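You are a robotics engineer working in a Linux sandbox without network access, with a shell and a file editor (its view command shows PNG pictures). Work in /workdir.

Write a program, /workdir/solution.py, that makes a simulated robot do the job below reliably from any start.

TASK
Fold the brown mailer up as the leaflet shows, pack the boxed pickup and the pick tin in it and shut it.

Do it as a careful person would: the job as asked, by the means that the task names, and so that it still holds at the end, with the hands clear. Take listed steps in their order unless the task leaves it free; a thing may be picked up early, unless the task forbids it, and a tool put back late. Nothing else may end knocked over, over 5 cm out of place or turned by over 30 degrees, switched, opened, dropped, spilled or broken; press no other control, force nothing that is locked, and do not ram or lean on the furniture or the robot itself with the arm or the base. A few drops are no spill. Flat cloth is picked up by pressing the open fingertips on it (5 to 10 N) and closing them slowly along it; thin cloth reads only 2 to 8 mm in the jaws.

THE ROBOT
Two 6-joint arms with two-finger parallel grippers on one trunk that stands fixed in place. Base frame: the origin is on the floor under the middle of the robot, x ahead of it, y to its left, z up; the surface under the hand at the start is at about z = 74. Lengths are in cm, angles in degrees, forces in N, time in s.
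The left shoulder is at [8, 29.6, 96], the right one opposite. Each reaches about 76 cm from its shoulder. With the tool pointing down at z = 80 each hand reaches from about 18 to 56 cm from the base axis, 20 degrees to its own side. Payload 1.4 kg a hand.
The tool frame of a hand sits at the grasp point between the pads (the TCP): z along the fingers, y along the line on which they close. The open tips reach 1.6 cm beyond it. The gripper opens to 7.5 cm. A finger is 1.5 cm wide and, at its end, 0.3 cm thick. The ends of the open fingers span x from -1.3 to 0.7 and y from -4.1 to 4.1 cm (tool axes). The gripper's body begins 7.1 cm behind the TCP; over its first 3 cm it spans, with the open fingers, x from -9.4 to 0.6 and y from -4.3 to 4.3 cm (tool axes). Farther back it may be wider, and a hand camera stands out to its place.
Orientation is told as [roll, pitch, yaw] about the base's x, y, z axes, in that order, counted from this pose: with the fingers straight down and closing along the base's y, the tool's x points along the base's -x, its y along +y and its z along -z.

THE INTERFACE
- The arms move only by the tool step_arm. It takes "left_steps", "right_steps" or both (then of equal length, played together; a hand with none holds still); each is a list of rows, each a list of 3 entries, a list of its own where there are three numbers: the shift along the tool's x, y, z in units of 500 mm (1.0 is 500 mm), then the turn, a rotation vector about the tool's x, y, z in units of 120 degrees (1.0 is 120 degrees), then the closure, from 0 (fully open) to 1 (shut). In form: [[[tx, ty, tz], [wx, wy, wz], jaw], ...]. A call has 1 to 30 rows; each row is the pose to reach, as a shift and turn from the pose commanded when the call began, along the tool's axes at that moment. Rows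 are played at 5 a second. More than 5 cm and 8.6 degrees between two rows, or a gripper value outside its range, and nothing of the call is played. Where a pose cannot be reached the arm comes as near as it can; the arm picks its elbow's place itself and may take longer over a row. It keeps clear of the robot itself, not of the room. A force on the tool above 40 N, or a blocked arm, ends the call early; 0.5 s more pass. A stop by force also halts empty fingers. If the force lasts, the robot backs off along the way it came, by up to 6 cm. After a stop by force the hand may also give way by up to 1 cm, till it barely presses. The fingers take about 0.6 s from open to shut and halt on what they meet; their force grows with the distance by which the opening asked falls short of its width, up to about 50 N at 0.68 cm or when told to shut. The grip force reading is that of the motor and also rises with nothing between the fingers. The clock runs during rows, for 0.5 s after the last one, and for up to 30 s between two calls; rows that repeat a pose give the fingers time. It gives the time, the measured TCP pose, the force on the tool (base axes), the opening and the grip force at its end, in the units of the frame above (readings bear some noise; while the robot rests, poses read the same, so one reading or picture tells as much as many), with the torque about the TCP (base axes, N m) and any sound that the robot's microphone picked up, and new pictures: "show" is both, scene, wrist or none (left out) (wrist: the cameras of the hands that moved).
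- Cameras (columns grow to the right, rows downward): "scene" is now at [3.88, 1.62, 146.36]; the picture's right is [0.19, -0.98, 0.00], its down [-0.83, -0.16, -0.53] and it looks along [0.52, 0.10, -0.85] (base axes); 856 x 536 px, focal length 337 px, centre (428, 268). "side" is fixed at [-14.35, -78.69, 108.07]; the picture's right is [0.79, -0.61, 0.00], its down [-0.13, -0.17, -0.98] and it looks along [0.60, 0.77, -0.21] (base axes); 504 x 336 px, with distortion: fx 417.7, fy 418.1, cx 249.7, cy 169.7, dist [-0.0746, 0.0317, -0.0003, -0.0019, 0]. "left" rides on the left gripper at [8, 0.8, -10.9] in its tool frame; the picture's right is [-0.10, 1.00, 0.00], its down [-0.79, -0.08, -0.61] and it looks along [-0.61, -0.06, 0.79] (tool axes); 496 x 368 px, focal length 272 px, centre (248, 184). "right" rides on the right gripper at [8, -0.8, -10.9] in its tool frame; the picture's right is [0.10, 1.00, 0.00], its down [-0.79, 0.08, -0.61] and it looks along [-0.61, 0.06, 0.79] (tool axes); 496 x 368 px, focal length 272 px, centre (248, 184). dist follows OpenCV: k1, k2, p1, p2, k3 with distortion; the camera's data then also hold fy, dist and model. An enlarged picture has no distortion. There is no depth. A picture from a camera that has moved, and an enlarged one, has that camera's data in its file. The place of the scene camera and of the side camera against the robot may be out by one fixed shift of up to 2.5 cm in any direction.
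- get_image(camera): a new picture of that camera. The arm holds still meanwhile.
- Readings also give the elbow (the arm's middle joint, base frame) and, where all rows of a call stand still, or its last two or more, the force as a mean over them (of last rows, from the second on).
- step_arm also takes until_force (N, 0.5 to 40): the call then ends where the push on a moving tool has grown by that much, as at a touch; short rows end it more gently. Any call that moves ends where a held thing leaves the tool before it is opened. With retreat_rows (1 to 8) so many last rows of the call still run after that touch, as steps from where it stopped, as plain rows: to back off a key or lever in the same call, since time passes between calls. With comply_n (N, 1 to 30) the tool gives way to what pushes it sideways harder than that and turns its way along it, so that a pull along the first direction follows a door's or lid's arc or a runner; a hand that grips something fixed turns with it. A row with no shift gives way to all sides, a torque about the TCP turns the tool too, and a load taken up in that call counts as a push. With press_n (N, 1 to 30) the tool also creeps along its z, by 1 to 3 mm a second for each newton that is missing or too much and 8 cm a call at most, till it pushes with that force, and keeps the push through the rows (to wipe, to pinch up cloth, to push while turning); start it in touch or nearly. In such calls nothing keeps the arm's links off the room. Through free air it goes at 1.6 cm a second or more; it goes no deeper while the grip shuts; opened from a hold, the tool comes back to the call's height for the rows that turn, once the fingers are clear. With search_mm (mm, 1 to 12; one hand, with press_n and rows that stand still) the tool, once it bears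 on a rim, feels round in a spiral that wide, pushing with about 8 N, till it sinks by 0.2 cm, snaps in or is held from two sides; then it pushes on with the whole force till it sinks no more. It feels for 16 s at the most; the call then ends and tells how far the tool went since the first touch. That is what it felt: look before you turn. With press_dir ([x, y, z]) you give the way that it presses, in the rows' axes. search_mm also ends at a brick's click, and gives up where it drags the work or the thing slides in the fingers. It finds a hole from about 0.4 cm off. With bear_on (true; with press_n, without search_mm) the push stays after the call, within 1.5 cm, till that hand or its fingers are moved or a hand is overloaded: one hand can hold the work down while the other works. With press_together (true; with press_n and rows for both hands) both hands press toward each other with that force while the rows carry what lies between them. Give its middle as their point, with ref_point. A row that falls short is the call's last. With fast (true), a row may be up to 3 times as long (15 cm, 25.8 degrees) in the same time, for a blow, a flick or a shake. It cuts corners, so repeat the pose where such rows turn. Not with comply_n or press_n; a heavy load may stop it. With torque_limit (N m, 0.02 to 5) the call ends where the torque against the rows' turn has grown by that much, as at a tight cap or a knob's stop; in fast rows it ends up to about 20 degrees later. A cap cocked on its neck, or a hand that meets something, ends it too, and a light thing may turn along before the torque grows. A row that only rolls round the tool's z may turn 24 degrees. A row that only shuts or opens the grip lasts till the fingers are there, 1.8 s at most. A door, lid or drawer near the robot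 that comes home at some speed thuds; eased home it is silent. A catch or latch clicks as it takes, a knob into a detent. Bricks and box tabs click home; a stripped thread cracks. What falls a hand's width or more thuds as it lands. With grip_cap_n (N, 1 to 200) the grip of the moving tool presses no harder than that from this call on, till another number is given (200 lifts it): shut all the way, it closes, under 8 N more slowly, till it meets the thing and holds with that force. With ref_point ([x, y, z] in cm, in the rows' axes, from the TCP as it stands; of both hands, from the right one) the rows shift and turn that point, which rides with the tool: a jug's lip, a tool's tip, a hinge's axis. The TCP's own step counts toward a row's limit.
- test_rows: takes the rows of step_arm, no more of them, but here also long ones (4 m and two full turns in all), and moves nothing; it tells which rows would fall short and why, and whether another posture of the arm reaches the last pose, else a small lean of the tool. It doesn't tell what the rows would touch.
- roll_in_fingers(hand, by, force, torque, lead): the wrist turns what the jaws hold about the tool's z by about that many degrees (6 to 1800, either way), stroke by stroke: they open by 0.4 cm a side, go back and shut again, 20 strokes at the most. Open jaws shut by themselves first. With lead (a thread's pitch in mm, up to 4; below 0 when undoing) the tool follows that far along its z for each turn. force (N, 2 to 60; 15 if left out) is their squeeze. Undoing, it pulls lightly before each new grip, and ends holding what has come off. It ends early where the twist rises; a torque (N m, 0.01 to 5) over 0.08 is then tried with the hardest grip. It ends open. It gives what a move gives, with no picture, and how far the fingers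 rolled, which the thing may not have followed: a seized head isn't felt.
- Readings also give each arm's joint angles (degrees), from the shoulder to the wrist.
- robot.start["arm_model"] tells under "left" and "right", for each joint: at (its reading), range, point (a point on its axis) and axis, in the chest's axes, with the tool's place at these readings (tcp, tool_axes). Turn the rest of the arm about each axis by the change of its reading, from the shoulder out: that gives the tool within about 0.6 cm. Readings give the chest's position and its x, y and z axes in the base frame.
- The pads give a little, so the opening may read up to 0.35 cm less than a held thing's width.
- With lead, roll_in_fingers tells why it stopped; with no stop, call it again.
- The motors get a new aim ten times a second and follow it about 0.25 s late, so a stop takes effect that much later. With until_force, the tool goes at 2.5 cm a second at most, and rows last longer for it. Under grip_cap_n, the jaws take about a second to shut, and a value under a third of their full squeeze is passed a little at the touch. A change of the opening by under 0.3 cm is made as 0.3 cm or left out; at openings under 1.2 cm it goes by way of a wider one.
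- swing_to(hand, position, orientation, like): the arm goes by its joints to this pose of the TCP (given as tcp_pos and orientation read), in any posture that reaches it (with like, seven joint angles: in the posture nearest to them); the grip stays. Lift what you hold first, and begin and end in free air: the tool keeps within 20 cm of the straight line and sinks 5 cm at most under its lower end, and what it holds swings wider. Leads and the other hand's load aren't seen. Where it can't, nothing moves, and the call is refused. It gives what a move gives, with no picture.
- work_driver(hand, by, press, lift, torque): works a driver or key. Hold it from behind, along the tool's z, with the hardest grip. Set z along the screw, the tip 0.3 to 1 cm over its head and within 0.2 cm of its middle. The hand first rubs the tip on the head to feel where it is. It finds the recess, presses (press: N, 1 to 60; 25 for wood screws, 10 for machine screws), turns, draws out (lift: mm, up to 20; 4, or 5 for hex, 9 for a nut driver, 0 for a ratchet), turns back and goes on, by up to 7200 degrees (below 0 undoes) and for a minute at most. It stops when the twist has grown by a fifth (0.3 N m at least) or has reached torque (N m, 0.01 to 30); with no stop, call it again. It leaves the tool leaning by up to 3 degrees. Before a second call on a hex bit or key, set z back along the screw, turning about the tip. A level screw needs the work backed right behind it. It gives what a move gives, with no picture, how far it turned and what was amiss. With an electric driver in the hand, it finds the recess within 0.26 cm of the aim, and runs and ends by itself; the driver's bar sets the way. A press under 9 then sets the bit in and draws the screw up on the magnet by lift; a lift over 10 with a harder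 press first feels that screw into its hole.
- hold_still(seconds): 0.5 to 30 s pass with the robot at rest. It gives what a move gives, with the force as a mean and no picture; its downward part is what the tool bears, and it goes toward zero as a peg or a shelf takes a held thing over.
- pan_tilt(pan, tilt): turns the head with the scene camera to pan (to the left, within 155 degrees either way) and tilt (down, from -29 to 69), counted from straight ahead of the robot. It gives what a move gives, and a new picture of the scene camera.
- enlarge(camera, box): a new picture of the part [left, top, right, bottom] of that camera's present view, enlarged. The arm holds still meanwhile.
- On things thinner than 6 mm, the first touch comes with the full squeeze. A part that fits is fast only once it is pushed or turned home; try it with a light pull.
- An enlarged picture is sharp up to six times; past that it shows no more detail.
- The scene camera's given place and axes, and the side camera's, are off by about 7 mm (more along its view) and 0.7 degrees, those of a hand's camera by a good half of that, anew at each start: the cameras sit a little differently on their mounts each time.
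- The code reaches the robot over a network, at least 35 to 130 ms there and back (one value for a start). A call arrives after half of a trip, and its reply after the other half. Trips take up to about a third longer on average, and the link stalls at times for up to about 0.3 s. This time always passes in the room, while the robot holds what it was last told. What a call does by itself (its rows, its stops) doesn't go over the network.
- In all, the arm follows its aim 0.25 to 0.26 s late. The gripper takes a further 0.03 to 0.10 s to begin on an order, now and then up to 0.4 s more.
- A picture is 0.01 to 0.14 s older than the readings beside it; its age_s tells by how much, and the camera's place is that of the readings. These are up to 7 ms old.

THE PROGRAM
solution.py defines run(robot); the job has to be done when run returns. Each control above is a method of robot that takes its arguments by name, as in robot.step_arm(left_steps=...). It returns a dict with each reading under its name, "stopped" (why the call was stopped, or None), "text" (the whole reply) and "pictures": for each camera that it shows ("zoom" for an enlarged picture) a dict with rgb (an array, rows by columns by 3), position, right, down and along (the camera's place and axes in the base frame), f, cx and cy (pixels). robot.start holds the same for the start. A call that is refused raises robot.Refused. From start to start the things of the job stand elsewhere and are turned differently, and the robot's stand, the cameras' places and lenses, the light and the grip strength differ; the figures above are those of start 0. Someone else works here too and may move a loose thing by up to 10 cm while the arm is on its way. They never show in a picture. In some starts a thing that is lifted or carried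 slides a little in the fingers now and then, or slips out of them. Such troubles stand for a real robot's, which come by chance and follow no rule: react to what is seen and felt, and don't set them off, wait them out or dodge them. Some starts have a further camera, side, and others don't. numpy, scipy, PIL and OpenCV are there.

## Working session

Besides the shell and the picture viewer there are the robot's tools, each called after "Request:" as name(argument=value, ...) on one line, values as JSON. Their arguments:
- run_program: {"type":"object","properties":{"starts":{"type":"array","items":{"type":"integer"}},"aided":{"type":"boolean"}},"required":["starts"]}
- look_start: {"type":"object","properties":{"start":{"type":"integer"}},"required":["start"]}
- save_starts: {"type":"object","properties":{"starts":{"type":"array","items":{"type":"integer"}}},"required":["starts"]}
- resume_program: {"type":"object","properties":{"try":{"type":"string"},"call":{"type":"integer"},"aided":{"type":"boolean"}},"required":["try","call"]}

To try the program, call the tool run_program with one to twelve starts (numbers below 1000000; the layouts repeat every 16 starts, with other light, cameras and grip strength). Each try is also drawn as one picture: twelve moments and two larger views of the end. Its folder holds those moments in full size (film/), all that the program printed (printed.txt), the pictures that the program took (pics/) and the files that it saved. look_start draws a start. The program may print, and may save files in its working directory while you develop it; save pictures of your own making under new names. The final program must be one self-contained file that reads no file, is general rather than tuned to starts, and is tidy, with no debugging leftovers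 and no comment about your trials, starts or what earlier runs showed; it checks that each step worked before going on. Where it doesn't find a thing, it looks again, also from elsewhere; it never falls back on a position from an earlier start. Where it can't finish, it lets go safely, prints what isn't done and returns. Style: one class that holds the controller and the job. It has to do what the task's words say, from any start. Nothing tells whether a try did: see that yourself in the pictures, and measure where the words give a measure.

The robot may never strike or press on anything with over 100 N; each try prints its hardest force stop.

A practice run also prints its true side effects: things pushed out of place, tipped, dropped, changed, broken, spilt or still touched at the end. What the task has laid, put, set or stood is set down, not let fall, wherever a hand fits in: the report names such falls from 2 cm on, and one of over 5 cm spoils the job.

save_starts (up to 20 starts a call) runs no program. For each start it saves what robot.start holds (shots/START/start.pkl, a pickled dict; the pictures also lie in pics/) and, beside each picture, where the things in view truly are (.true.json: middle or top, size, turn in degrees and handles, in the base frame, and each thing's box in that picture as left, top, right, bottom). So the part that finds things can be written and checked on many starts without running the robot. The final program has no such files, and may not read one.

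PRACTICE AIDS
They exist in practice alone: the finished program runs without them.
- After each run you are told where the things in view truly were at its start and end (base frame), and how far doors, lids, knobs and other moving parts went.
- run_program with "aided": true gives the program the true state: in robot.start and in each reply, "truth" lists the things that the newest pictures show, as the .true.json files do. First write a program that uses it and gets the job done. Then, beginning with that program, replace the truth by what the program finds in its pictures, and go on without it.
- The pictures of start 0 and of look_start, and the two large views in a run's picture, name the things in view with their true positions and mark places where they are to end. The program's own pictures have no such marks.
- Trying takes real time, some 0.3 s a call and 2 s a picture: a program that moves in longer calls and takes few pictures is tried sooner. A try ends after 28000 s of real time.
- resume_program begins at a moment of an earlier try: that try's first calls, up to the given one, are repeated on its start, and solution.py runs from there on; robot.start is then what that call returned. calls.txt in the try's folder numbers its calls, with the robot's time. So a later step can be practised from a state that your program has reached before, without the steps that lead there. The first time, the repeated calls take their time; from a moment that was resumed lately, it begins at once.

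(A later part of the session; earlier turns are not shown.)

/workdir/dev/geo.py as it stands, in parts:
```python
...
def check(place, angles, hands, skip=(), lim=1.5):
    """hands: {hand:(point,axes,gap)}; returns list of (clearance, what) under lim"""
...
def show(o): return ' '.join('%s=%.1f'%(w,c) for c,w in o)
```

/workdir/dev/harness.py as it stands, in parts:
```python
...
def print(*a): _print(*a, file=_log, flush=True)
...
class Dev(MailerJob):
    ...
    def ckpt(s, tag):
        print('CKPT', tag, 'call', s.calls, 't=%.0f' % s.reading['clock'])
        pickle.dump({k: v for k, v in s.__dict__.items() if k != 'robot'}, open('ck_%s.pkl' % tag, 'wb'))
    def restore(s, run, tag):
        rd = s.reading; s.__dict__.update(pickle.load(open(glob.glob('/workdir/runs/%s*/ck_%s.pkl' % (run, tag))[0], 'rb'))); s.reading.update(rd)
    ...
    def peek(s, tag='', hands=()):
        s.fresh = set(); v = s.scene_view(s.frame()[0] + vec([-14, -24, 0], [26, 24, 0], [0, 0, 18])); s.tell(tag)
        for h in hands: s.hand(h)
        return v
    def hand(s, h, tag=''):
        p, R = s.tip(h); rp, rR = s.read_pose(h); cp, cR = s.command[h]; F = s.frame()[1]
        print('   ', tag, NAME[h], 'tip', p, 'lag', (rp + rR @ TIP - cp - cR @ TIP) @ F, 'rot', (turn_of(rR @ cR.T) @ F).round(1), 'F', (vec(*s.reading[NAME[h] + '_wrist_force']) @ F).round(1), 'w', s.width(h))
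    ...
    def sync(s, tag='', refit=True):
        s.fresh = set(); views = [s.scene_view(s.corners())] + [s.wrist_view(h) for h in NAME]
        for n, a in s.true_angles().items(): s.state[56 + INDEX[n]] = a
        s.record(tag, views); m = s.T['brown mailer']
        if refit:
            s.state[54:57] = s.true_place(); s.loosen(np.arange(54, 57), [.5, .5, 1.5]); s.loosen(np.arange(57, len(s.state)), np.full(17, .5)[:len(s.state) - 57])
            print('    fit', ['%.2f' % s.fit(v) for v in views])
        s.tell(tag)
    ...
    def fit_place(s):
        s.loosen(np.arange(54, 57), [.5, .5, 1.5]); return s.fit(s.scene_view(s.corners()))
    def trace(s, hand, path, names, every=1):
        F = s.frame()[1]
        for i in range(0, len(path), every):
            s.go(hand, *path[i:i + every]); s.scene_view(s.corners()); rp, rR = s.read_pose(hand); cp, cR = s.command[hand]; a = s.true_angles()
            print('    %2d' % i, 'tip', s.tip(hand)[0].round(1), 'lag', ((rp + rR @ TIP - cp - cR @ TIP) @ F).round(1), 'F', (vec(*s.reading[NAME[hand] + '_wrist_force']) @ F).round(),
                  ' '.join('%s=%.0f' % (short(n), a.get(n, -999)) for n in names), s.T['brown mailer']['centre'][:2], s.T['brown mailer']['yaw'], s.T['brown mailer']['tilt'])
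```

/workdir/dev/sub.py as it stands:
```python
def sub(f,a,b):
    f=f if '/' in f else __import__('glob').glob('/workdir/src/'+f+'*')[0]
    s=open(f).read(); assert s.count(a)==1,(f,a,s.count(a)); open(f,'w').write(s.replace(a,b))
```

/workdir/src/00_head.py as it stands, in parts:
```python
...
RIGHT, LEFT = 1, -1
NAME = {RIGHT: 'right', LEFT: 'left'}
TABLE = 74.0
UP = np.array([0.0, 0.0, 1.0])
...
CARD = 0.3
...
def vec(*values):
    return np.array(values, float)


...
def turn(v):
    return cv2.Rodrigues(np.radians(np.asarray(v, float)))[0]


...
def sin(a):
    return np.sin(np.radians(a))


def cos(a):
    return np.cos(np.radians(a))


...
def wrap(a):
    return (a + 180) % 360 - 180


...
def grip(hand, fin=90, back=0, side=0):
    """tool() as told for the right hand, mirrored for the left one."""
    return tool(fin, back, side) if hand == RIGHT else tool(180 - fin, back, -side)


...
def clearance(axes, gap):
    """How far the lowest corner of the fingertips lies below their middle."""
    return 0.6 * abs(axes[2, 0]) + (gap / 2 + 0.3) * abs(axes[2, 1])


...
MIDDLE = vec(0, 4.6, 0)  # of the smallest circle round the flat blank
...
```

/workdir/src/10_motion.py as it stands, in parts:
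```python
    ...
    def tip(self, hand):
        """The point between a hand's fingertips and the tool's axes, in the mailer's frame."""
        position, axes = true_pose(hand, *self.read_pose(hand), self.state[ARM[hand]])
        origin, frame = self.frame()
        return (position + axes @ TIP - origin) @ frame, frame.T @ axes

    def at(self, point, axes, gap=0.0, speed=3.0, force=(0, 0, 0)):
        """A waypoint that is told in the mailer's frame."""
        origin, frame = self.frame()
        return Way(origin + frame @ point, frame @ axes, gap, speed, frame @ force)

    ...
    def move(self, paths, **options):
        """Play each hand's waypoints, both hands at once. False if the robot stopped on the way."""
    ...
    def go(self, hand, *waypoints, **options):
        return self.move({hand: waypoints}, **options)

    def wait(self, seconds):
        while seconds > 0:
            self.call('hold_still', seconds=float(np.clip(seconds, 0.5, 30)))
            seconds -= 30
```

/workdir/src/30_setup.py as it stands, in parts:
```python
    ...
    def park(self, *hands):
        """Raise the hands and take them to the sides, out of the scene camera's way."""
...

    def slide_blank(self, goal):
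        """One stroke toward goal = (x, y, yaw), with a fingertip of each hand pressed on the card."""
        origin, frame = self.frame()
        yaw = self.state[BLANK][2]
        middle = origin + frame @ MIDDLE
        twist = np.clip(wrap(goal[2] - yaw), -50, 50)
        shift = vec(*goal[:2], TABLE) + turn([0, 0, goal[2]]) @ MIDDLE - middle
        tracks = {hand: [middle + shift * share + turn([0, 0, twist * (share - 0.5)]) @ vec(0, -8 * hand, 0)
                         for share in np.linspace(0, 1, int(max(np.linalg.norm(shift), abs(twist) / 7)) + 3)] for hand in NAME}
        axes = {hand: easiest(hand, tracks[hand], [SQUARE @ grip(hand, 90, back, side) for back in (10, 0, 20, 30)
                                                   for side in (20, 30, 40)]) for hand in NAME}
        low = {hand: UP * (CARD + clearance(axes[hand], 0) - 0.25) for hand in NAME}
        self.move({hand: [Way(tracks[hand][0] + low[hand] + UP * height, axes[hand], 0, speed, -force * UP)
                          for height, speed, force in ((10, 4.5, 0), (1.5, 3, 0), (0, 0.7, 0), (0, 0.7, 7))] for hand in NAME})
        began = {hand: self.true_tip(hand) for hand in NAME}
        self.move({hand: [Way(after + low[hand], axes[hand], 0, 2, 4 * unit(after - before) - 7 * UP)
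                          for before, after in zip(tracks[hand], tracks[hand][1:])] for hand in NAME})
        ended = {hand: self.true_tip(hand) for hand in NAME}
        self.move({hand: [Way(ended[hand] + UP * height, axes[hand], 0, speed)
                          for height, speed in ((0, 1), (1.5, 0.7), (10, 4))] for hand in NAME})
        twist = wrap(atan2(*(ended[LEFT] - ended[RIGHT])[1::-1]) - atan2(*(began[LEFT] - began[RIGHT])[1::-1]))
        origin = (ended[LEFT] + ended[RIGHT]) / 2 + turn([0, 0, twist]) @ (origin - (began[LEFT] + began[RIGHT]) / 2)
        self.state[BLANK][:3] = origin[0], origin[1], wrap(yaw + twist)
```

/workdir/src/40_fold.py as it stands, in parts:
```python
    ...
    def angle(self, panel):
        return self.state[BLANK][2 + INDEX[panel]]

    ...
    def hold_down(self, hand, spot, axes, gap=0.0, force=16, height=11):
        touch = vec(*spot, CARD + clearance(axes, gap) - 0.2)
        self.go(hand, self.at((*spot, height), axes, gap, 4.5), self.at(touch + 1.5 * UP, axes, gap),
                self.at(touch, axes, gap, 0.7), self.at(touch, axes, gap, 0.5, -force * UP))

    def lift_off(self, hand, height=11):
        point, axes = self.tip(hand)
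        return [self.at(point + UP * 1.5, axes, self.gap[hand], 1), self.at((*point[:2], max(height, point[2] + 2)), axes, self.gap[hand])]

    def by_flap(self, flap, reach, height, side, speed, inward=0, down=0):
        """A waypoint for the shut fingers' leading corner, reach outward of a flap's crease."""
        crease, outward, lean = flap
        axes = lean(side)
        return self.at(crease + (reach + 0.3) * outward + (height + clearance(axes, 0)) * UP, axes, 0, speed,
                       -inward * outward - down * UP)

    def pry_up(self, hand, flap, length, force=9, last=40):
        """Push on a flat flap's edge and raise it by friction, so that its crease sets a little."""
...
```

View /workdir/start0/pics/000_scene.png

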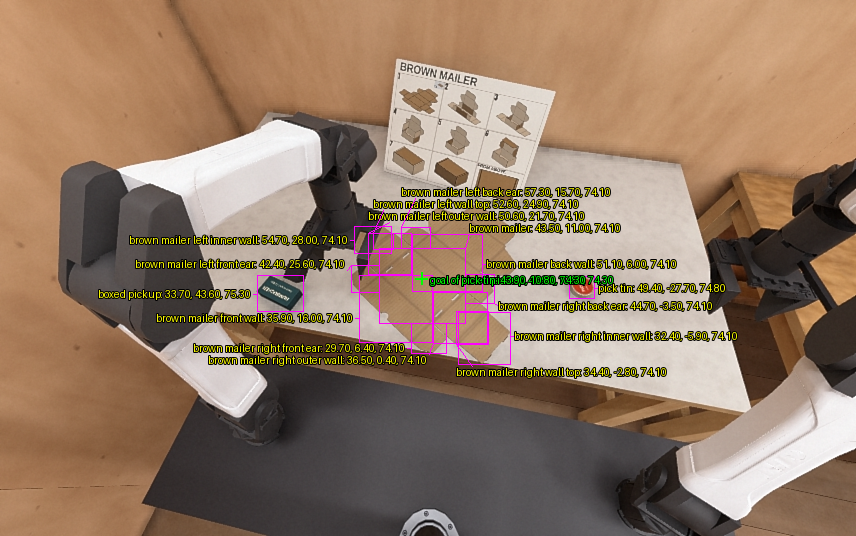

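```bash
cd /workdir; ls runs; ls pics shots/0 shots/0/pics; cat dev/mont.py; cat runs/022*/log.txt | head -50
```

```text
002_start4
003_start14
004_start14
005_start14
006_start14
007_start14
008_start14
009_start13
009_start14
009_start24
010_start14
011_start13
011_start24
012_start13
013_start13
014_start13
015_start13
016_start13
017_start13
018_start13
019_start13
020_start13
021_start13
022_start13
pics:

shots/0:
pics
start.pkl

shots/0/pics:
000_left.json
000_left.png
000_left.true.json
000_right.json
000_right.png
000_right.true.json
000_scene.json
000_scene.png
000_scene.true.json
000_side.json
000_side.png
000_side.true.json
import sys,glob
from PIL import Image,ImageDraw
# mont.py run pattern [first last] cols width
run=sorted(glob.glob(f'/workdir/runs/*{sys.argv[1]}*'))[-1] if sys.argv[1]!='L' else sorted(glob.glob('/workdir/runs/*'),key=lambda s:int(s.split('/')[-1].split('_')[0]))[-1]
fs=sorted(f for f in glob.glob(f'{run}/pics/*.png') if any(k in f.split('/')[-1] for k in sys.argv[2].split(',')))
sl=sys.argv[3] if len(sys.argv)>3 else ':'
fs=eval(f'fs[{sl}]') if ':' in sl else [fs[int(i)] for i in sl.split(',')]
cols=int(sys.argv[4]) if len(sys.argv)>4 else 3; w=int(sys.argv[5]) if len(sys.argv)>5 else 520
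ims=[Image.open(f) for f in fs]; h=max(int(w*i.height/i.width) for i in ims)
W=Image.new('RGB',(cols*w,h*((len(fs)+cols-1)//cols)))
for i,(f,im) in enumerate(zip(fs,ims)):
    im=im.convert('RGB').resize((w,int(w*im.height/im.width)),Image.LANCZOS); ImageDraw.Draw(im).text((3,3),f.split('/')[-1][:-4],fill=(0,255,0)); W.paste(im,((i%cols)*w,(i//cols)*h))
W.save('/tmp/a.png'); print(run,len(fs))
hold       t=53 [29.3, -0.8, 74.2] -86.0 0 
     right tip [-0.26 18.08  0.17] lag [-1.97  2.42  2.19] rot [5.  4.7 0. ] F [ 3.1 -4.  22.4] w 0.0
pried      t=64 [29.3, -0.8, 74.2] -86.0 0 Lw=12
    fit ['0.72', '0.97', '0.97']
wing       t=89 [29.2, -0.8, 74.2] -86.0 0 Lw=86
hold       t=96 [29.2, -0.8, 74.2] -86.0 0 Lw=86
     left tip [ 0.13 18.05  0.06] lag [2.25 2.43 2.18] rot [ 5.1 -5.5  0.4] F [-0.6 -0.7 20.4] w 0.0
pried      t=107 [29.2, -0.8, 74.2] -86.0 0 Rw=12 Lw=86
    fit ['0.67', '0.97', '0.88']
wing       t=133 [29.0, -0.7, 74.2] -85.0 0 Rw=87 Lw=86
CKPT wings call 80 t=133
    hold left tip [ 0.65 -0.74  0.15] lag [2.3  2.41 1.9 ] rot [ 6.7 -4.5  0. ] F [-0.5 -3.6 20.2] w 0.0
    fit ['0.59', '0.97', '0.33']
held       t=139 [29.0, -0.7, 74.1] -85.0 0 Rw?=87 Lw?=86
pinched    t=146 [29.0, -0.7, 74.1] -85.0 0 Rw=88 Lw?=86
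     right tip [ 8.28 17.82  2.68] lag [-0.05  0.    0.02] rot [0.  0.1 0.1] F [-0.   0.8  1.3] w 0.22
W15        t=148 [29.0, -0.7, 74.1] -85.0 0 back=13 lid=3 Rw=87 Lw?=86
W30        t=149 [29.0, -0.7, 74.1] -85.0 0 back=29 lid=1 Rw=87 Lw?=86
     right tip [ 8.25 14.83  8.26] lag [-0.07 -0.04 -0.21] rot [-0.4  0.2  0.4] F [-1.3  3.2 -3.4] w 0.22
     left tip [ 0.82 -0.7   0.43] lag [2.29 2.4  1.9 ] rot [ 6.8 -4.5  0.1] F [-0.5 -2.  21.9] w 0.0
W45        t=151 [29.0, -0.7, 74.1] -85.0 0 back=45 lid=-2 Rw=83 Lw?=86
W60        t=152 [29.0, -0.7, 74.1] -85.0 0 back=57 lid=-9 Rw=78 Lw?=86
W80        t=153 [29.0, -0.9, 74.1] -88.0 0 back=66 lid=-11 Rw=72 Lw?=86
     right tip [ 9.5   8.74 11.9 ] lag [ 0.51 -0.08 -0.5 ] rot [-0.4 -1.8 -0.4] F [-2.7  5.9 -7.8] w 0.26
     left tip [ 0.98 -0.73  0.42] lag [2.45 2.38 1.89] rot [ 6.7 -4.8 -0.1] F [-1.1 -2.4 22.5] w 0.0
W100       t=154 [29.0, -1.1, 74.1] -91.0 0 back=72 lid=-13 Rw=66 Lw?=86
W120       t=156 [28.9, -1.1, 74.1] -92.0 0 back=77 lid=-14 Rw=58 Lw?=86
W135       t=157 [28.9, -1.1, 74.1] -92.0 0 back=78 lid=-12 Rw=58 Lw?=86
W148       t=158 [28.9, -1.1, 74.1] -92.0 0 back=74 lid=-4 Rw=58 Lw?=86
     right tip [10.51  5.37 11.81] lag [0.97 3.6  2.58] rot [11.2 -3.2 -1.7] F [3.3 3.3 6.9] w 0.32
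     left tip [ 1.1  -0.78  0.42] lag [2.58 2.32 1.89] rot [ 6.5 -5.1 -0.3] F [-1.1 -2.8 21.4] w 0.0
back       t=172 [29.2, -0.9, 74.1] -90.0 0 back=55 lid=-8 Rw=80 Lw?=86
     right tip [ 9.5  10.15 11.14] lag [ 0.86 -0.57 -0.49] rot [-1.2 -1.7 -0.9] F [ 2.1 -3.8 -5.7] w 0.26
     left tip [ 1.   -0.6   0.45] lag [2.47 2.5  1.91] rot [ 6.9 -4.9  0. ] F [-0.3 -1.2 18.5] w 0.0
free       t=175 [29.2, -0.9, 74.1] -90.0 0 back=33 Rw=80 Lw?=86
    fit ['0.59', '0.80', '0.78']
W          t=180 [28.9, -0.5, 74.2] -90.0 0 back?=33 Rw=80 Lw=86
CKPT W call 117 t=180
```

```bash
cd /workdir; cat >> src/40_fold.py <<'EOF'

    def behind_lid(self, hand, angle, reach=None, speed=1.5):
        """A waypoint for the shut fingers behind the lid and back wall when these stand at angle."""
        reach = reach or np.interp(angle, (60, 110), (13, 6))
        axes = grip(hand, 90, np.interp(angle, (0, 30, 90, 140), (5, -10, -10, 0)), np.interp(angle, (0, 12, 60, 110), (50, 65, 65, 40)))
        point = vec(hand * np.interp(angle, (0, 8, 25, 70), (12.5, 12, 9, 5)), 5.64 + reach * cos(angle) + 0.5 * sin(angle),
                    reach * sin(angle) - 0.4 * cos(angle))
        return self.at(point, axes, 0, speed)
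EOF
cat > dev/e10.py <<'EOF'
def run(robot):
    d=Dev(robot); d.restore('015','slid'); h=RIGHT
    d.hold_down(-h,(.5*h,18.5),grip(-h,90,25,15)); d.fit_place()
    flap=(vec(8.2*h,18.7,0),vec(h,0,0),lambda sd:grip(h,90,15,sd))
    d.go(h,d.by_flap(flap,7,9,0,4.5))
    d.pry_up(h,flap,5.85,9); d.peek('pried'); d.fit_place()
    d.go(-h,*d.lift_off(-h))
    d.hold_down(-h,(3*h,-1),grip(-h,180,25,-15)); d.peek('held',(-h,))
    d.go(h,d.by_flap(flap,7,1.5,40,2),d.by_flap(flap,6.8,.1,40,.7),d.by_flap(flap,4.0,.15,45,.7))
    d.trace(h,[d.behind_lid(h,a) for a in (5,8,12,18,25,35,45,55,65,75,85,95,105,115)],['back','lid',('wing',h),('back ear',h)])
    d.hand(-h); d.wait(5)
    d.go(h,*[d.behind_lid(h,a,6) for a in (100,85,70,55,45)]); d.peek('rest')
    p,R=d.tip(h); d.go(h,d.at(p+vec(14*h,0,3),R))
    d.move({k:d.lift_off(k) for k in NAME}); d.park(); d.sync('A'); d.ckpt('A')
EOF
dev/mk e10
```

```text
(no output)
```

Request:
resume_program(try="015_start13", call=44, aided=true)

```text
start 13: the program ran to its end; ended at 103 s after 49 calls; force stops 0; side effects: none; picture: runs/023_start13/film.png
truly, at the start (base frame, cm): brown mailer middle [35.2, -3.3, 74.1], turned -79.0 degrees; boxed pickup middle [46.8, 24.4, 75.3], turned -12.0 degrees; brown mailer inside top [35.6, -3.2, 74.3], turned -79.0 degrees; pick tin middle [36.5, -35.6, 74.8], turned 139.0 degrees; brown mailer left outer wall middle [32.9, 9.3, 74.1], turned to -0.0 degrees (shut 90.0, open 0.0); brown mailer left wall top middle [32.2, 13.0, 74.1], turned to 0.0 degrees (shut 90.0, open 0.0); brown mailer left front ear middle [24.3, 6.4, 74.1], turned to -0.0 degrees (shut 90.0, open 0.0); brown mailer left inner wall middle [31.5, 16.6, 74.1], turned to 0.0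 degrees (shut 90.0, open 0.0); brown mailer left back ear middle [41.9, 9.6, 74.1], turned to 0.0 degrees (shut 90.0, open 0.0); brown mailer front wall middle [26.3, -5.0, 74.1], turned to 0.0 degrees (shut 90.0, open 0.0); brown mailer back wall middle [44.2, -1.6, 74.1], turned to -0.0 degrees (shut 90.0, open 0.0); brown mailer right wall top middle [38.3, -19.6, 74.1], turned to 0.0 degrees (shut 90.0, open 0.0); brown mailer right inner wall middle [38.9, -23.3, 74.1], turned to 0.0 degrees (shut 90.0, open 0.0); brown mailer right front ear middle [28.5, -16.3, 74.1], turned to -0.0 degrees (shut 90.0, open 0.0); brown mailer right outer wall middle [37.6, -15.9, 74.1], turned to -0.0 degrees (shut 90.0, open 0.0); brown mailer left lid wing middle [51.0, 10.6, 74.1], turned to 0.0 degrees (shut 90.0, open 0.0)
truly, at the end (base frame, cm): brown mailer middle [28.7, 0.2, 74.1], turned -81.0 degrees; boxed pickup middle [46.8, 24.4, 75.3], turned -12.0 degrees; brown mailer inside top [29.1, 0.2, 74.3], turned -81.0 degrees; pick tin middle [36.5, -35.6, 74.8], turned 139.0 degrees; brown mailer front wall middle [19.7, -1.3, 74.2], turned to 0.0 degrees (shut 90.0, open 0.0); brown mailer back wall middle [36.2, 1.4, 77.0], turned to 56.0 degrees (shut 90.0, open 0.0); brown mailer right lid wing middle [42.3, -8.4, 84.8], turned to 17.1 degrees (shut 90.0, open 0.0); brown mailer right outer wall middle [30.8, -12.5, 74.2], turned to 0.0 degrees (shut 90.0, open 0.0); brown mailer right back ear middle [37.9, -10.0, 76.9], turned to 1.4 degrees (shut 90.0, open 0.0); brown mailer right inner wall middle [32.0, -19.9, 74.2], turned to -0.0 degrees (shut 90.0, open 0.0); brown mailer right front ear middle [21.7, -12.7, 74.2], turned to 0.0 degrees (shut 90.0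, open 0.0); brown mailer right wall top middle [31.4, -16.2, 74.2], turned to -0.0 degrees (shut 90.0, open 0.0); brown mailer lid middle [41.1, 2.2, 84.4], turned to -0.8 degrees (shut 90.0, open 0.0); brown mailer left outer wall middle [26.6, 12.8, 74.2], turned to 0.0 degrees (shut 90.0, open 0.0); brown mailer left front ear middle [18.0, 10.1, 74.2], turned to 0.0 degrees (shut 90.0, open 0.0); brown mailer left back ear middle [34.2, 12.7, 76.9], turned to 0.0 degrees (shut 90.0, open 0.0)
truly, parts that move: brown mailer left outer wall turns from 90 (shut) to 0 (open) degrees: -0 at the start, -0 to -0 on the way, 0 at the end; brown mailer left wall top turns from 90 (shut) to 0 (open) degrees: 0 at the start, 0 to 0 on the way, 0 at the end; brown mailer left front ear turns from 90 (shut) to 0 (open) degrees: -0 at the start, -0 to -0 on the way, 0 at the end; brown mailer left inner wall turns from 90 (shut) to 0 (open) degrees: 0 at the start, 0 to 0 on the way, 0 at the end; brown mailer left back ear turns from 90 (shut) to 0 (open) degrees: 0 at the start, 0 to 0 on the way, 0 at the end; brown mailer front wall turns from 90 (shut) to 0 (open) degrees: 0 at the start, 0 to 0 on the way, 0 at the end; brown mailer back wall turns from 90 (shut) to 0 (open) degrees: -0 at the start, -0 to 110 on the way, 56 at the end; brown mailer right wall top turns from 90 (shut) to 0 (open) degrees: 0 at the start, 0 to 0 on the way, -0 at the end
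```

```bash
cd /workdir; dev/l; python3 dev/mont.py L zoom 4:22:2 3 520
```

```text
== runs/023_start13
pried      t=64 [29.3, -0.8, 74.2] -86.0 0 Rw=10
held       t=73 [29.2, -0.7, 74.1] -85.0 0 Rw=10
     left tip [ 2.58 -1.13  0.23] lag [2.43 1.92 1.62] rot [ 4.5 -5.  -0.2] F [-1.3 -1.6 20.7] w 0.0
     0 tip [12.5 18.7  0.6] lag [ 0.3  0.1 -0.2] F [ 0. -6.  3.] back=0 lid=-0 Rw=16 Rbe=0 [29.1, -0.6] -85.0 0
     1 tip [12.3 18.7  1.1] lag [ 0.3  0.1 -0.3] F [ 0. -6.  1.] back=0 lid=-0 Rw=21 Rbe=0 [29.1, -0.6] -85.0 0
     2 tip [11.7 18.6  2. ] lag [ 0.4  0.1 -0.3] F [-0. -5.  2.] back=0 lid=-0 Rw=29 Rbe=0 [29.1, -0.6] -85.0 0
     3 tip [10.6 18.2  3.2] lag [ 0.4  0.  -0.5] F [ 2.  3. -1.] back=4 lid=2 Rw=36 Rbe=0 [29.1, -0.6] -85.0 0
     4 tip [ 9.5 17.8  4.4] lag [ 0.5  0.2 -0.7] F [ 3.  7. -4.] back=12 lid=6 Rw=37 Rbe=0 [29.1, -0.6] -85.0 0
     5 tip [ 8.7 16.8  5.9] lag [ 0.6  0.2 -1.2] F [ 2. -2. -2.] back=23 lid=6 Rw=36 Rbe=0 [29.1, -0.6] -85.0 0
     6 tip [ 7.8 15.5  7.7] lag [ 0.6  0.3 -1.2] F [ 2. -2. -3.] back=37 lid=7 Rw=29 Rbe=0 [29.1, -0.6] -84.0 0
     7 tip [ 7.1 13.9  9.4] lag [ 0.8  0.3 -1.1] F [ 6.  8. -3.] back=48 lid=7 Rw=23 Rbe=0 [29.1, -0.5] -84.0 0
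     8 tip [ 6.2 12.  10.3] lag [ 0.7  0.6 -0.7] F [ 4.  7. -1.] back=60 lid=7 Rw=18 Rbe=0 [28.9, -0.2] -80.0 0
     9 tip [ 5.1  9.4 10.2] lag [ 0.1  0.5 -0.2] F [ 2.  7. -1.] back=72 lid=7 Rw=17 Rbe=0 [28.9, -0.2] -80.0 0
    10 tip [4.9 7.4 9.3] lag [-0.1  0.5 -0.1] F [ 1.  5. -0.] back=82 lid=5 Rw=17 Rbe=0 [28.9, -0.2] -80.0 0
    11 tip [4.9 6.2 8. ] lag [-0.1  0.7 -0.1] F [-0.  7. -1.] back=91 lid=3 Rw=17 Rbe=0 [28.9, -0.2] -80.0 0
    12 tip [4.6 4.9 7. ] lag [-0.4  0.5  0.4] F [2. 5. 2.] back=103 lid=2 Rw=17 Rbe=0 [28.9, -0.2] -80.0 0
    13 tip [4.4 4.  6.7] lag [-0.6  0.4  1. ] F [4. 5. 8.] back=110 lid=-8 Rw=17 Rbe=0 [28.9, -0.2] -80.0 0
     left tip [ 2.22 -1.09  0.22] lag [2.06 1.96 1.62] rot [ 4.9 -4.2  0.1] F [-1.6 -1.9 21.8] w 0.0
rest       t=99 [28.9, -0.2, 74.1] -80.0 0 back=57 lid=-1 tuck?=-2 Rw=17
IK 87 right slack -7 [ -8.  72. 114. 223. -58. -44.]
SHORT 88 right hand o(row 5: joint 4 at its end (1 is at the shoulder); short by 2.0 cm and 1.0 degrees)
IK 88 right slack -5 [ -5.  63. 112. 219. -60. -39.]
SHORT 89 right hand o(row 3: joint 4 at its end (1 is at the shoulder); short by 1.7 cm and 1.0 degrees)
IK 89 right slack -10 [ -5.  59. 107. 219. -60. -39.]
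SHORT 90 right hand o(row 1: joint 4 at its end (1 is at the shoulder); short by 2.5 cm and 0.0 degrees)
    fit ['0.48', '0.36', '0.51']
A          t=102 [28.7, 0.2, 74.1] -81.0 0 back=56 lid=-1 tuck?=-2 Rbe=1 Rw=17
CKPT A call 93 t=102
/workdir/runs/023_start13 8
```

View /tmp/a.png

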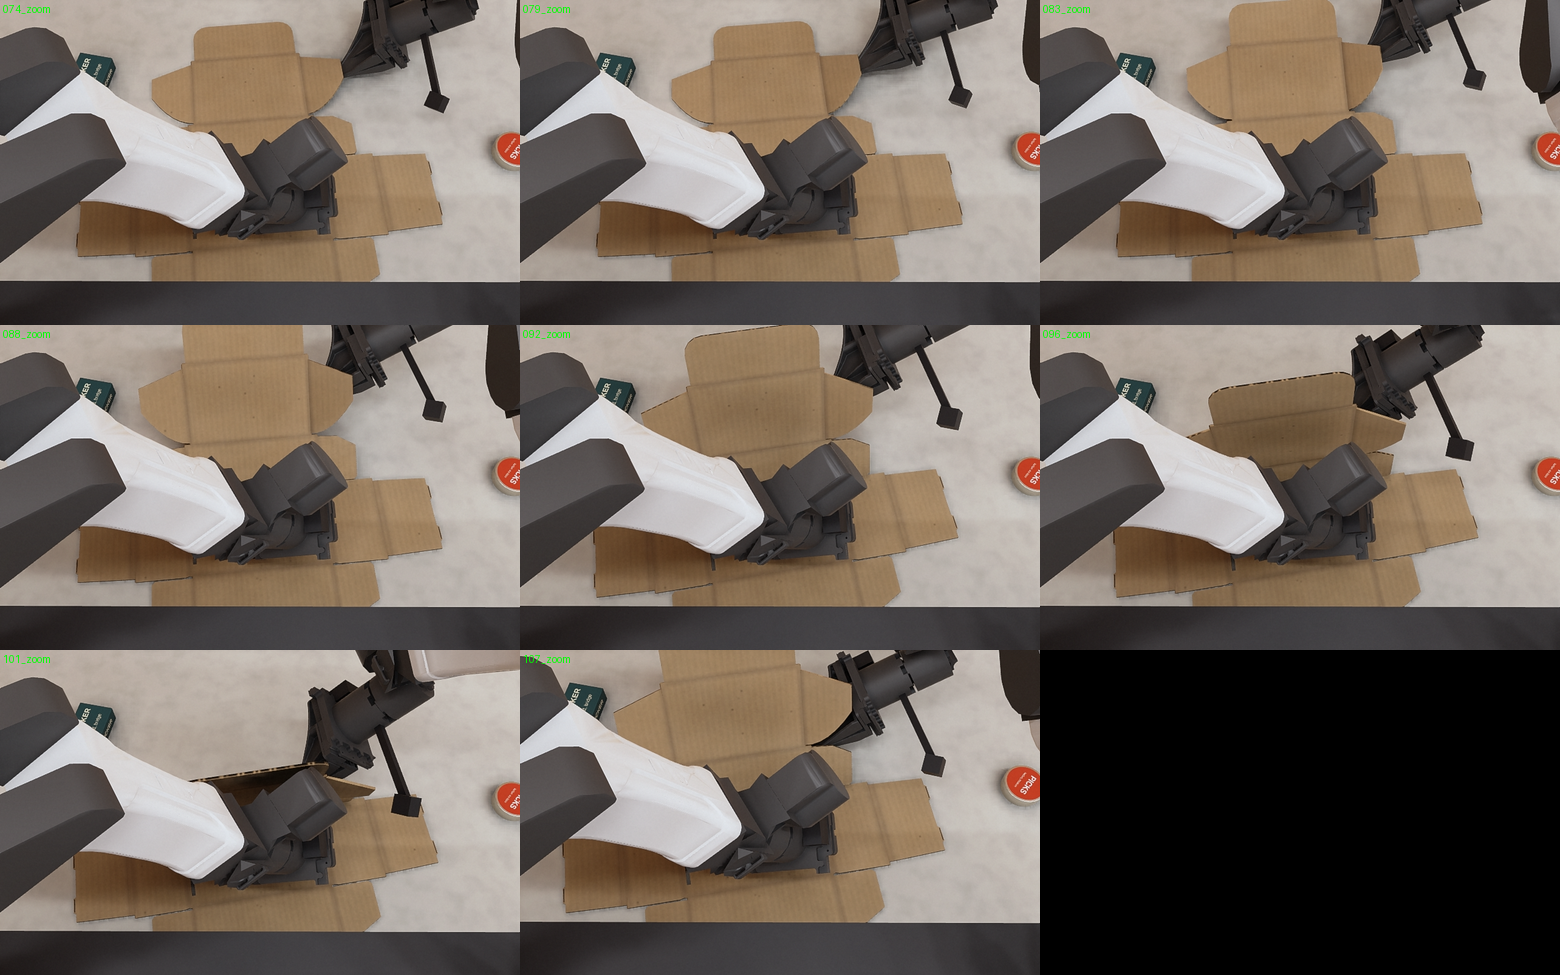

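```bash
cd /workdir
cat > dev/g2.py <<'EOF'
exec(open('/workdir/dev/geo.py').read())
rng=np.random.default_rng(0); h=RIGHT
def score(v,x,front):
    X,Y,fin,back,side=v; A=grip(-h,fin,back,side)
    if A[2,2]>-.3 or abs(Y)>4.8: return -9,''
    o=[]
    for t in (100,120,135,147): o+=check((x,0,-90),{'back':t,'front':front},{-h:(vec(X,Y,.4+clearance(A,0)),A,0)},lim=99)
    o.sort(); return o[0][0],show(o[:2])
for x,front in ((31,0),(37,0),(37,88)):
  for X in (-4,-8,-12,-15):
    c=[(X,rng.uniform(-4.8,0),rng.uniform(60,240),rng.uniform(-20,60),rng.uniform(-60,70)) for _ in range(120)]
    best=max(c,key=lambda v:score(v,x,front)[0]); s=score(best,x,front)
    for i in range(150):
        v=np.array(best)+rng.normal(size=5)*(0,.6,8,6,6); k=score(v,x,front)
        if k[0]>s[0]: best,s=v,k
    print(x,front,np.round(best),s[1])
EOF
time python3 dev/g2.py; nproc
```

```text
31 0 [ -4.  -0. 162.  32.  58.] L:back/finger=-0.1 L:back/finger=-0.1
31 0 [-8. -2. 74. 10. 58.] L:Lw/finger=-0.1 L:Lbe/finger=-0.1
31 0 [-12.  -4. 106.  16.  54.] L:Lbe/finger=1.3 L:Lbe/finger=1.4
31 0 [-15.  -3. 123.  30.  44.] L:table/body=2.5 L:table/body=2.5
37 0 [ -4.  -2. 138.   2.  53.] L:back/finger=-0.1 L:back/finger=-0.1
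37 0 [ -8.  -5. 239.  -6. -42.] L:Lw/finger=-0.1 L:lid/body=0.1
37 0 [-12.  -4.  72.  20.  53.] L:Lw/body=1.7 L:table/body=1.7
37 0 [-15.  -5.  99.  12.  45.] L:table/body=3.1 L:table/body=3.1
37 88 [ -4.   2. 162.  41.  44.] L:back/finger=-0.1 L:back/finger=-0.1
37 88 [-8. -2. 96. 25. 63.] L:Lbe/finger=-0.1 L:table/body=-0.1
37 88 [-12.  -2.  96.  21.  54.] L:Lbe/finger=1.3 L:Lfe/finger=1.4
37 88 [-15.  -2. 106.  27.  42.] L:Lbe/finger=2.6 L:Lfe/tip=2.7
2
real	1m30.905s
user	1m27.684s
sys	0m3.079s
```

```bash
cd /workdir; python3 - <<'EOF'
exec(open('dev/sub.py').read())
sub('30',"""        middle = origin + frame @ MIDDLE
        twist = np.clip(wrap(goal[2] - yaw), -50, 50)
        shift = vec(*goal[:2], TABLE) + turn([0, 0, goal[2]]) @ MIDDLE - middle
        tracks = {hand: [middle + shift""","""        twist = np.clip(wrap(goal[2] - yaw), -50, 50)
        shift = vec(*goal[:2], TABLE) - origin + (turn([0, 0, goal[2]]) - turn([0, 0, yaw + twist])) @ MIDDLE
        tracks = {hand: [origin + shift""")
sub('30',"for back in (10, 0, 20, 30)","for back in leans")
sub('30',"def slide_blank(self, goal):","def slide_blank(self, goal, leans=(10, 0, 20, 30)):")
EOF
cat >> src/40_fold.py <<'EOF'

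    def roll_up(self, flap, length, last):
        """Waypoints that raise a flap's lifted edge by friction and then push on its face."""
        crease, outward, lean = flap
        path = []
        for angle in range(10, last + 1, 10):
            axes = lean(np.interp(angle, (10, 80), (3, 32)))
            along = cos(angle) * outward + sin(angle) * UP
            onward = cos(angle) * UP - sin(angle) * outward
            by_edge = length * along + 1.1 * axes[:, 2] + 0.6 * axes[:, 1] * np.sign(axes[:, 1] @ outward)
            by_face = (length - 1.3) * along - 0.5 * onward
            point = by_edge + (by_face - by_edge) * np.interp(angle, (70, 100), (0, 1))
            force = 2.5 * onward - np.interp(angle, (10, 80), (6, 0)) * along
            path.append(self.at(crease + point + CARD / 2 * UP, axes, 0, 0.8, force))
        return path
EOF
cat > dev/e11.py <<'EOF'
def run(robot):
    d=Dev(robot); d.restore('023','A'); h=RIGHT
    d.slide_blank(vec(38,0,-90),(20,30)); d.peek('slid'); print(d.state[54:57]); d.park(); d.sync('slid2')
    d.hold_down(-h,(2.5*h,2.5),grip(-h,180,25,10)); d.fit_place(); d.peek('hold',(-h,))
    flap=(vec(2.5*h,-5.64,0),vec(0,-1,0),lambda sd:grip(h,180,15,-sd))
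    d.go(h,d.by_flap(flap,7.5,11,0,4.5))
    d.pry_up(h,flap,6.81,9); d.peek('pried'); d.fit_place()
    path=d.roll_up(flap,6.81,150)
    d.go(h,d.by_flap(flap,8.3,1.5,3,2),d.by_flap(flap,8,.15,3,.7))
    d.trace(h,path,['front'])
    d.wait(10); d.go(h,*path[-2:6:-1]); d.go(h,d.by_flap(flap,3,6,30,2)); d.peek('rest')
    d.move({k:d.lift_off(k,13) for k in NAME}); d.park(); d.sync('front'); d.ckpt('front')
    d.hold_down(-h,(-18*h,0),grip(-h,180,40,0),7.5,22); d.fit_place(); d.peek('hold',(-h,))
    w=d.behind_lid(h,45,7); d.go(h,w._replace(point=w.point+vec(0,-16*h,6),speed=4),w._replace(point=w.point+vec(0,-16*h,0)),w)
    d.trace(h,[d.behind_lid(h,a,6) for a in (60,75,90,100,110,120,130,140,148)],['back','lid','front'])
    d.hand(-h); d.wait(10)
    d.go(h,*[d.behind_lid(h,a,6) for a in (135,120,100,85,70)]); d.peek('rest')
    p,R=d.tip(h); d.go(h,d.at(p+vec(14*h,0,3),grip(h,90,0,45)))
    d.move({k:d.lift_off(k) for k in NAME}); d.park(); d.sync('B'); d.ckpt('B')
EOF
dev/mk e11
```

```text
(no output)
```

Request:
resume_program(try="023_start13", call=93, aided=true)

```text
start 13: the program ran to its end; ended at 199 s after 88 calls; force stops 6, the hardest at 59 N; side effects: none; picture: runs/024_start13/film.png
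truly, at the start (base frame, cm): brown mailer middle [35.2, -3.3, 74.1], turned -79.0 degrees; boxed pickup middle [46.8, 24.4, 75.3], turned -12.0 degrees; brown mailer inside top [35.6, -3.2, 74.3], turned -79.0 degrees; pick tin middle [36.5, -35.6, 74.8], turned 139.0 degrees; brown mailer left outer wall middle [32.9, 9.3, 74.1], turned to -0.0 degrees (shut 90.0, open 0.0); brown mailer left wall top middle [32.2, 13.0, 74.1], turned to 0.0 degrees (shut 90.0, open 0.0); brown mailer left front ear middle [24.3, 6.4, 74.1], turned to -0.0 degrees (shut 90.0, open 0.0); brown mailer left inner wall middle [31.5, 16.6, 74.1], turned to 0.0 degrees (shut 90.0, open 0.0); brown mailer left back ear middle [41.9, 9.6, 74.1], turned to 0.0 degrees (shut 90.0, open 0.0); brown mailer front wall middle [26.3, -5.0, 74.1], turned to 0.0 degrees (shut 90.0, open 0.0); brown mailer back wall middle [44.2, -1.6, 74.1], turned to -0.0 degrees (shut 90.0, open 0.0); brown mailer right wall top middle [38.3, -19.6, 74.1], turned to 0.0 degrees (shut 90.0, open 0.0); brown mailer right inner wall middle [38.9, -23.3, 74.1], turned to 0.0 degrees (shut 90.0, open 0.0); brown mailer right front ear middle [28.5, -16.3, 74.1], turned to -0.0 degrees (shut 90.0, open 0.0); brown mailer right outer wall middle [37.6, -15.9, 74.1], turned to -0.0 degrees (shut 90.0, open 0.0); brown mailer left lid wing middle [51.0, 10.6, 74.1], turned to 0.0 degrees (shut 90.0, open 0.0)
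truly, at the end (base frame, cm): brown mailer middle [28.9, 0.6, 74.2], turned -79.0 degrees; boxed pickup middle [46.8, 24.4, 75.3], turned -12.0 degrees; brown mailer inside top [29.2, 0.7, 74.3], turned -79.0 degrees; pick tin middle [36.5, -35.6, 74.8], turned 139.0 degrees; brown mailer left inner wall middle [25.0, 20.5, 74.2], turned to 0.3 degrees (shut 90.0, open 0.0); brown mailer right inner wall middle [32.7, -19.4, 74.2], turned to 0.2 degrees (shut 90.0, open 0.0); brown mailer left wall top middle [25.7, 16.9, 74.2], turned to -0.4 degrees (shut 90.0, open 0.0); brown mailer left lid wing middle [42.9, 14.2, 80.4], turned to 0.0 degrees (shut 90.0, open 0.0); brown mailer right wall top middle [32.0, -15.7, 74.2], turned to 0.2 degrees (shut 90.0, open 0.0); brown mailer left back ear middle [35.0, 13.5, 75.9], turned to 0.4 degrees (shut 90.0, open 0.0); brown mailer left outer wall middle [26.5, 13.2, 74.2], turned to 0.0 degrees (shut 90.0, open 0.0); brown mailer right outer wall middle [31.3, -12.0, 74.2], turned to 0.2 degrees (shut 90.0, open 0.0); brown mailer right front ear middle [22.2, -12.4, 74.2], turned to 0.0 degrees (shut 90.0, open 0.0); brown mailer right back ear middle [39.3, -9.1, 75.9], turned to 0.9 degrees (shut 90.0, open 0.0); brown mailer left front ear middle [17.9, 10.2, 74.2], turned to 1.3 degrees (shut 90.0, open 0.0); brown mailer right lid wing middle [45.6, -5.9, 82.3], turned to 59.7 degrees (shut 90.0, open 0.0)
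truly, parts that move: brown mailer left outer wall turns from 90 (shut) to 0 (open) degrees: -0 at the start, -0 to 4.5 on the way, 0 at the end; brown mailer left wall top turns from 90 (shut) to 0 (open) degrees: 0 at the start, -0.5 to 1.7 on the way, -0.4 at the end; brown mailer left front ear turns from 90 (shut) to 0 (open) degrees: -0 at the start, -0 to 3.8 on the way, 1.3 at the end; brown mailer left inner wall turns from 90 (shut) to 0 (open) degrees: 0 at the start, 0 to 1.3 on the way, 0.3 at the end; brown mailer left back ear turns from 90 (shut) to 0 (open) degrees: 0 at the start, -1.1 to 1.3 on the way, 0.4 at the end; brown mailer front wall turns from 90 (shut) to 0 (open) degrees: 0 at the start, 0 to 0 on the way, 0 at the end; brown mailer back wall turns from 90 (shut) to 0 (open) degrees: -0 at the start, -0 to 110 on the way, 31.1 at the end; brown mailer right wall top turns from 90 (shut) to 0 (open) degrees: 0 at the start, -0.1 to 0.2 on the way, 0.2 at the end
```

```bash
cd /workdir; dev/l; python3 dev/mont.py L zoom 3:40:3 4 400
```

```text
== runs/024_start13
SHORT 94 right hand o(row 10: the arm would meet the robot's body; short by 1.1 cm and 0.0 degrees)
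SHORT 95 right hand o(row 1: the arm would meet the robot's body; short by 1.9 cm and 2.0 degrees)
slid       t=108 [28.7, 0.2, 74.1] -81.0 0 back=56 lid=-1 tuck=-1 Rbe=1 Rw=17
[ 29.54   0.65 -82.22]
    fit ['0.65', '0.70', '0.51']
slid2      t=111 [28.7, 0.2, 74.1] -81.0 0 back?=56 lid?=-1 tuck?=-1 Rbe=1 Rw=17
hold       t=116 [28.7, 0.2, 74.1] -81.0 0 back=56 lid=-1 tuck?=-1 Rbe=1 Rw=17
     left tip [2.12 2.4  0.2 ] lag [1.52 0.07 1.14] rot [-1.  -4.   0.8] F [-3.2 -0.1 22.5] w 0.0
SHORT 105 right hand o(row 12: the arm would meet the robot's body; short by 0.8 cm and 2.0 degrees)
SHORT 106 right hand o(row 1: the arm would meet the robot's body; short by 2.5 cm and 1.0 degrees)
SHORT 107 right hand o(row 16: the arm would meet the robot's body; short by 0.7 cm and 0.0 degrees)
SHORT 108 right hand o(row 1: the arm would meet the robot's body; short by 1.0 cm and 2.0 degrees)
pried      t=125 [28.7, 0.2, 74.1] -81.0 0 back=56 lid=-1 tuck?=-1 Rbe=1 Rw=17
SHORT 111 right hand o(row 1: the arm would meet the robot's body; short by 1.7 cm and 1.0 degrees)
SHORT 112 right hand o(row 1: the arm would meet the robot's body; short by 0.8 cm and 1.0 degrees)
     0 tip [  1.7 -10.4   5.3] lag [0. 0. 0.] F [-1.  1.  2.] front=0 [28.7, 0.2] -81.0 0
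SHORT 114 right hand o(row 1: the arm would meet the robot's body; short by 0.6 cm and 2.0 degrees)
     1 tip [  1.7 -10.4   5.3] lag [0. 0. 0.] F [0. 0. 2.] front=0 [28.7, 0.2] -81.0 0
SHORT 116 right hand o(row 1: the arm would meet the robot's body; short by 0.7 cm and 3.0 degrees)
     2 tip [  1.7 -10.4   5.3] lag [0. 0. 0.] F [-0.  1.  1.] front=0 [28.7, 0.2] -81.0 0
SHORT 118 right hand o(row 1: the arm would meet the robot's body; short by 0.4 cm and 4.0 degrees)
     3 tip [  1.7 -10.4   5.3] lag [0. 0. 0.] F [-1. -0.  1.] front=0 [28.7, 0.2] -81.0 0
SHORT 120 right hand o(row 1: the arm would meet the robot's body; short by 0.2 cm and 4.0 degrees)
     4 tip [  1.7 -10.4   5.3] lag [0. 0. 0.] F [ 1. -1.  1.] front=0 [28.7, 0.2] -81.0 0
SHORT 122 right hand o(row 1: the arm would meet the robot's body; short by 0.3 cm and 4.0 degrees)
     5 tip [  1.7 -10.4   5.3] lag [0. 0. 0.] F [-1.  0.  2.] front=0 [28.7, 0.2] -81.0 0
SHORT 124 right hand o(row 1: the arm would meet the robot's body; short by 0.4 cm and 4.0 degrees)
     6 tip [  1.7 -10.4   5.3] lag [0. 0. 0.] F [0. 0. 1.] front=0 [28.7, 0.2] -81.0 0
SHORT 126 right hand o(row 3: the arm would meet the robot's body; short by 0.6 cm and 4.0 degrees)
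     7 tip [ 1.8 -9.2  5.3] lag [0. 0. 0.] F [-2.  2. -0.] front=0 [28.7, 0.2] -81.0 0
SHORT 128 right hand o(row 4: the arm would meet the robot's body; short by 0.7 cm and 5.0 degrees)
     8 tip [ 2.1 -7.8  5.8] lag [-0. -0. -0.] F [-2.  0.  4.] front=0 [28.7, 0.2] -81.0 0
SHORT 130 right hand o(row 2: the arm would meet the robot's body; short by 0.4 cm and 2.0 degrees)
     9 tip [ 2.2 -7.5  5.8] lag [-0. -0.  0.] F [-0. -7. 19.] front=0 [28.7, 0.2] -81.0 0
STOP 132 stopped in row 4 (right hand): the force on the tool passed its limit at 54 N (the readings are from after the stop) (hand on the robot's body); the commanded pose is now the measured one
SHORT 132 right hand o(row 4: the arm would meet the robot's body; short by 0.4 cm and 1.0 degrees)
    10 tip [ 2.1 -7.4  5.8] lag [ 0. -0. -0.] F [ 2. -6. 23.] front=0 [28.7, 0.1] -81.0 0
STOP 134 stopped in row 4 (right hand): the force on the tool passed its limit at 52 N (the readings are from after the stop) (hand on the robot's body); the commanded pose is now the measured one
    11 tip [ 2.1 -7.4  5.7] lag [-0. -0. -0.] F [ 2. -5. 23.] front=0 [28.7, 0.1] -81.0 0
STOP 136 stopped in row 3 (right hand): the force on the tool passed its limit at 59 N (the readings are from after the stop) (hand on the robot's body); the commanded pose is now the measured one
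    12 tip [ 2.1 -7.6  5.6] lag [-0.  0.  0.] F [ 3. -5. 22.] front=0 [28.7, 0.1] -81.0 0
STOP 138 stopped in row 3 (right hand): the force on the tool passed its limit at 56 N (the readings are from after the stop) (hand on the robot's body); the commanded pose is now the measured one
    13 tip [ 2.1 -7.7  5.4] lag [-0. -0.  0.] F [ 3. -4. 24.] front=0 [28.7, 0.1] -81.0 0
STOP 140 stopped in row 3 (right hand): the force on the tool passed its limit at 53 N (the readings are from after the stop) (hand on the robot's body); the commanded pose is now the measured one
    14 tip [ 2.1 -7.7  5.4] lag [-0. -0. -0.] F [ 1. -5. 24.] front=0 [28.7, 0.1] -81.0 0
STOP 143 stopped in row 4 (right hand): the force on the tool passed its limit at 56 N (the readings are from after the stop) (hand on the robot's body); the commanded pose is now the measured one
SHORT 144 right hand o(row 1: the arm would meet the robot's body; short by 0.7 cm and 5.0 degrees)
rest       t=155 [28.7, 0.1, 74.1] -81.0 0 back=56 lid=-1 tuck?=-1 Rbe=1 Rw=17
    fit ['0.65', '0.70', '0.52']
front      t=160 [28.7, 0.1, 74.1] -81.0 0 back?=56 lid?=-1 tuck?=-1 Rbe=1 Rw=17
CKPT front call 150 t=160
hold       t=166 [28.7, 0.1, 74.2] -81.0 0 back=55 lid=-1 tuck=-1 Rbe?=1 Rw?=17
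     left tip [-18.48  -0.44   0.16] lag [2.2  0.96 1.06] rot [ 1.4 -6.6 -0.7] F [-2.4 -0.4 25.1] w 7.49
IK 153 right slack -21 [ -7.  73. 106. 228. -55. -50.]
SHORT 154 right hand o(row 5: joint 4 at its end (1 is at the shoulder); short by 0.9 cm and 3.0 degrees)
     0 tip [ 7.3 10.   4.7] lag [ 1.4  0.8 -0.4] F [18.  0.  8.] back=35 lid=1 front=0 [29.0, 0.4] -79.0 2
     1 tip [5.6 8.1 5.1] lag [ 0.6  0.4 -0.7] F [ 6.  5. -1.] back=36 lid=1 front=0 [29.0, 0.4] -79.0 4
     2 tip [5.  6.4 5.9] lag [-0.   0.2 -0.1] F [ 3.  5. -1.] back=40 lid=0 front=0 [29.0, 0.5] -79.0 6
     3 tip [5.  5.4 6. ] lag [ 0.   0.3 -0. ] F [ 2.  4. -1.] back=44 lid=0 front=0 [29.0, 0.5] -79.0 5
     4 tip [5.1 4.3 5.8] lag [0.1 0.3 0.1] F [ 2.  5. -1.] back=48 lid=0 front=0 [29.0, 0.5] -79.0 5
     5 tip [4.9 3.5 5.5] lag [-0.1  0.4  0.1] F [ 2.  4. -1.] back=54 lid=0 front=0 [29.0, 0.4] -79.0 4
     6 tip [4.9 2.5 4.9] lag [-0.1  0.4  0.1] F [ 1.  4. -1.] back=54 lid=0 front=0 [29.0, 0.4] -79.0 3
     7 tip [4.8 1.7 4.3] lag [-0.2  0.4  0.1] F [ 2.  4. -2.] back=58 lid=0 front=0 [29.0, 0.4] -79.0 1
     8 tip [4.8 1.3 3.8] lag [-0.2  0.5  0.3] F [1. 1. 1.] back=59 lid=0 front=0 [29.0, 0.4] -79.0 0
     left tip [-18.64  -0.39   0.14] lag [2.05 1.01 1.04] rot [ 1.1 -6.1  0.4] F [-6.2 -4.7 31.5] w 7.49
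rest       t=192 [29.0, 0.5, 75.6] -79.0 7 back=19 lid=-3 tuck?=-1 Rbe=1 Rw=85 Lfe=2 Lo=4 Lt=2 Li=1
    fit ['0.64', '0.83', '0.52']
B          t=198 [28.9, 0.6, 74.2] -79.0 0 back?=31 lid?=-3 tuck?=-1 Rbe=1 Rw=60 Lfe=1
CKPT B call 181 t=198
/workdir/runs/024_start13 11
```

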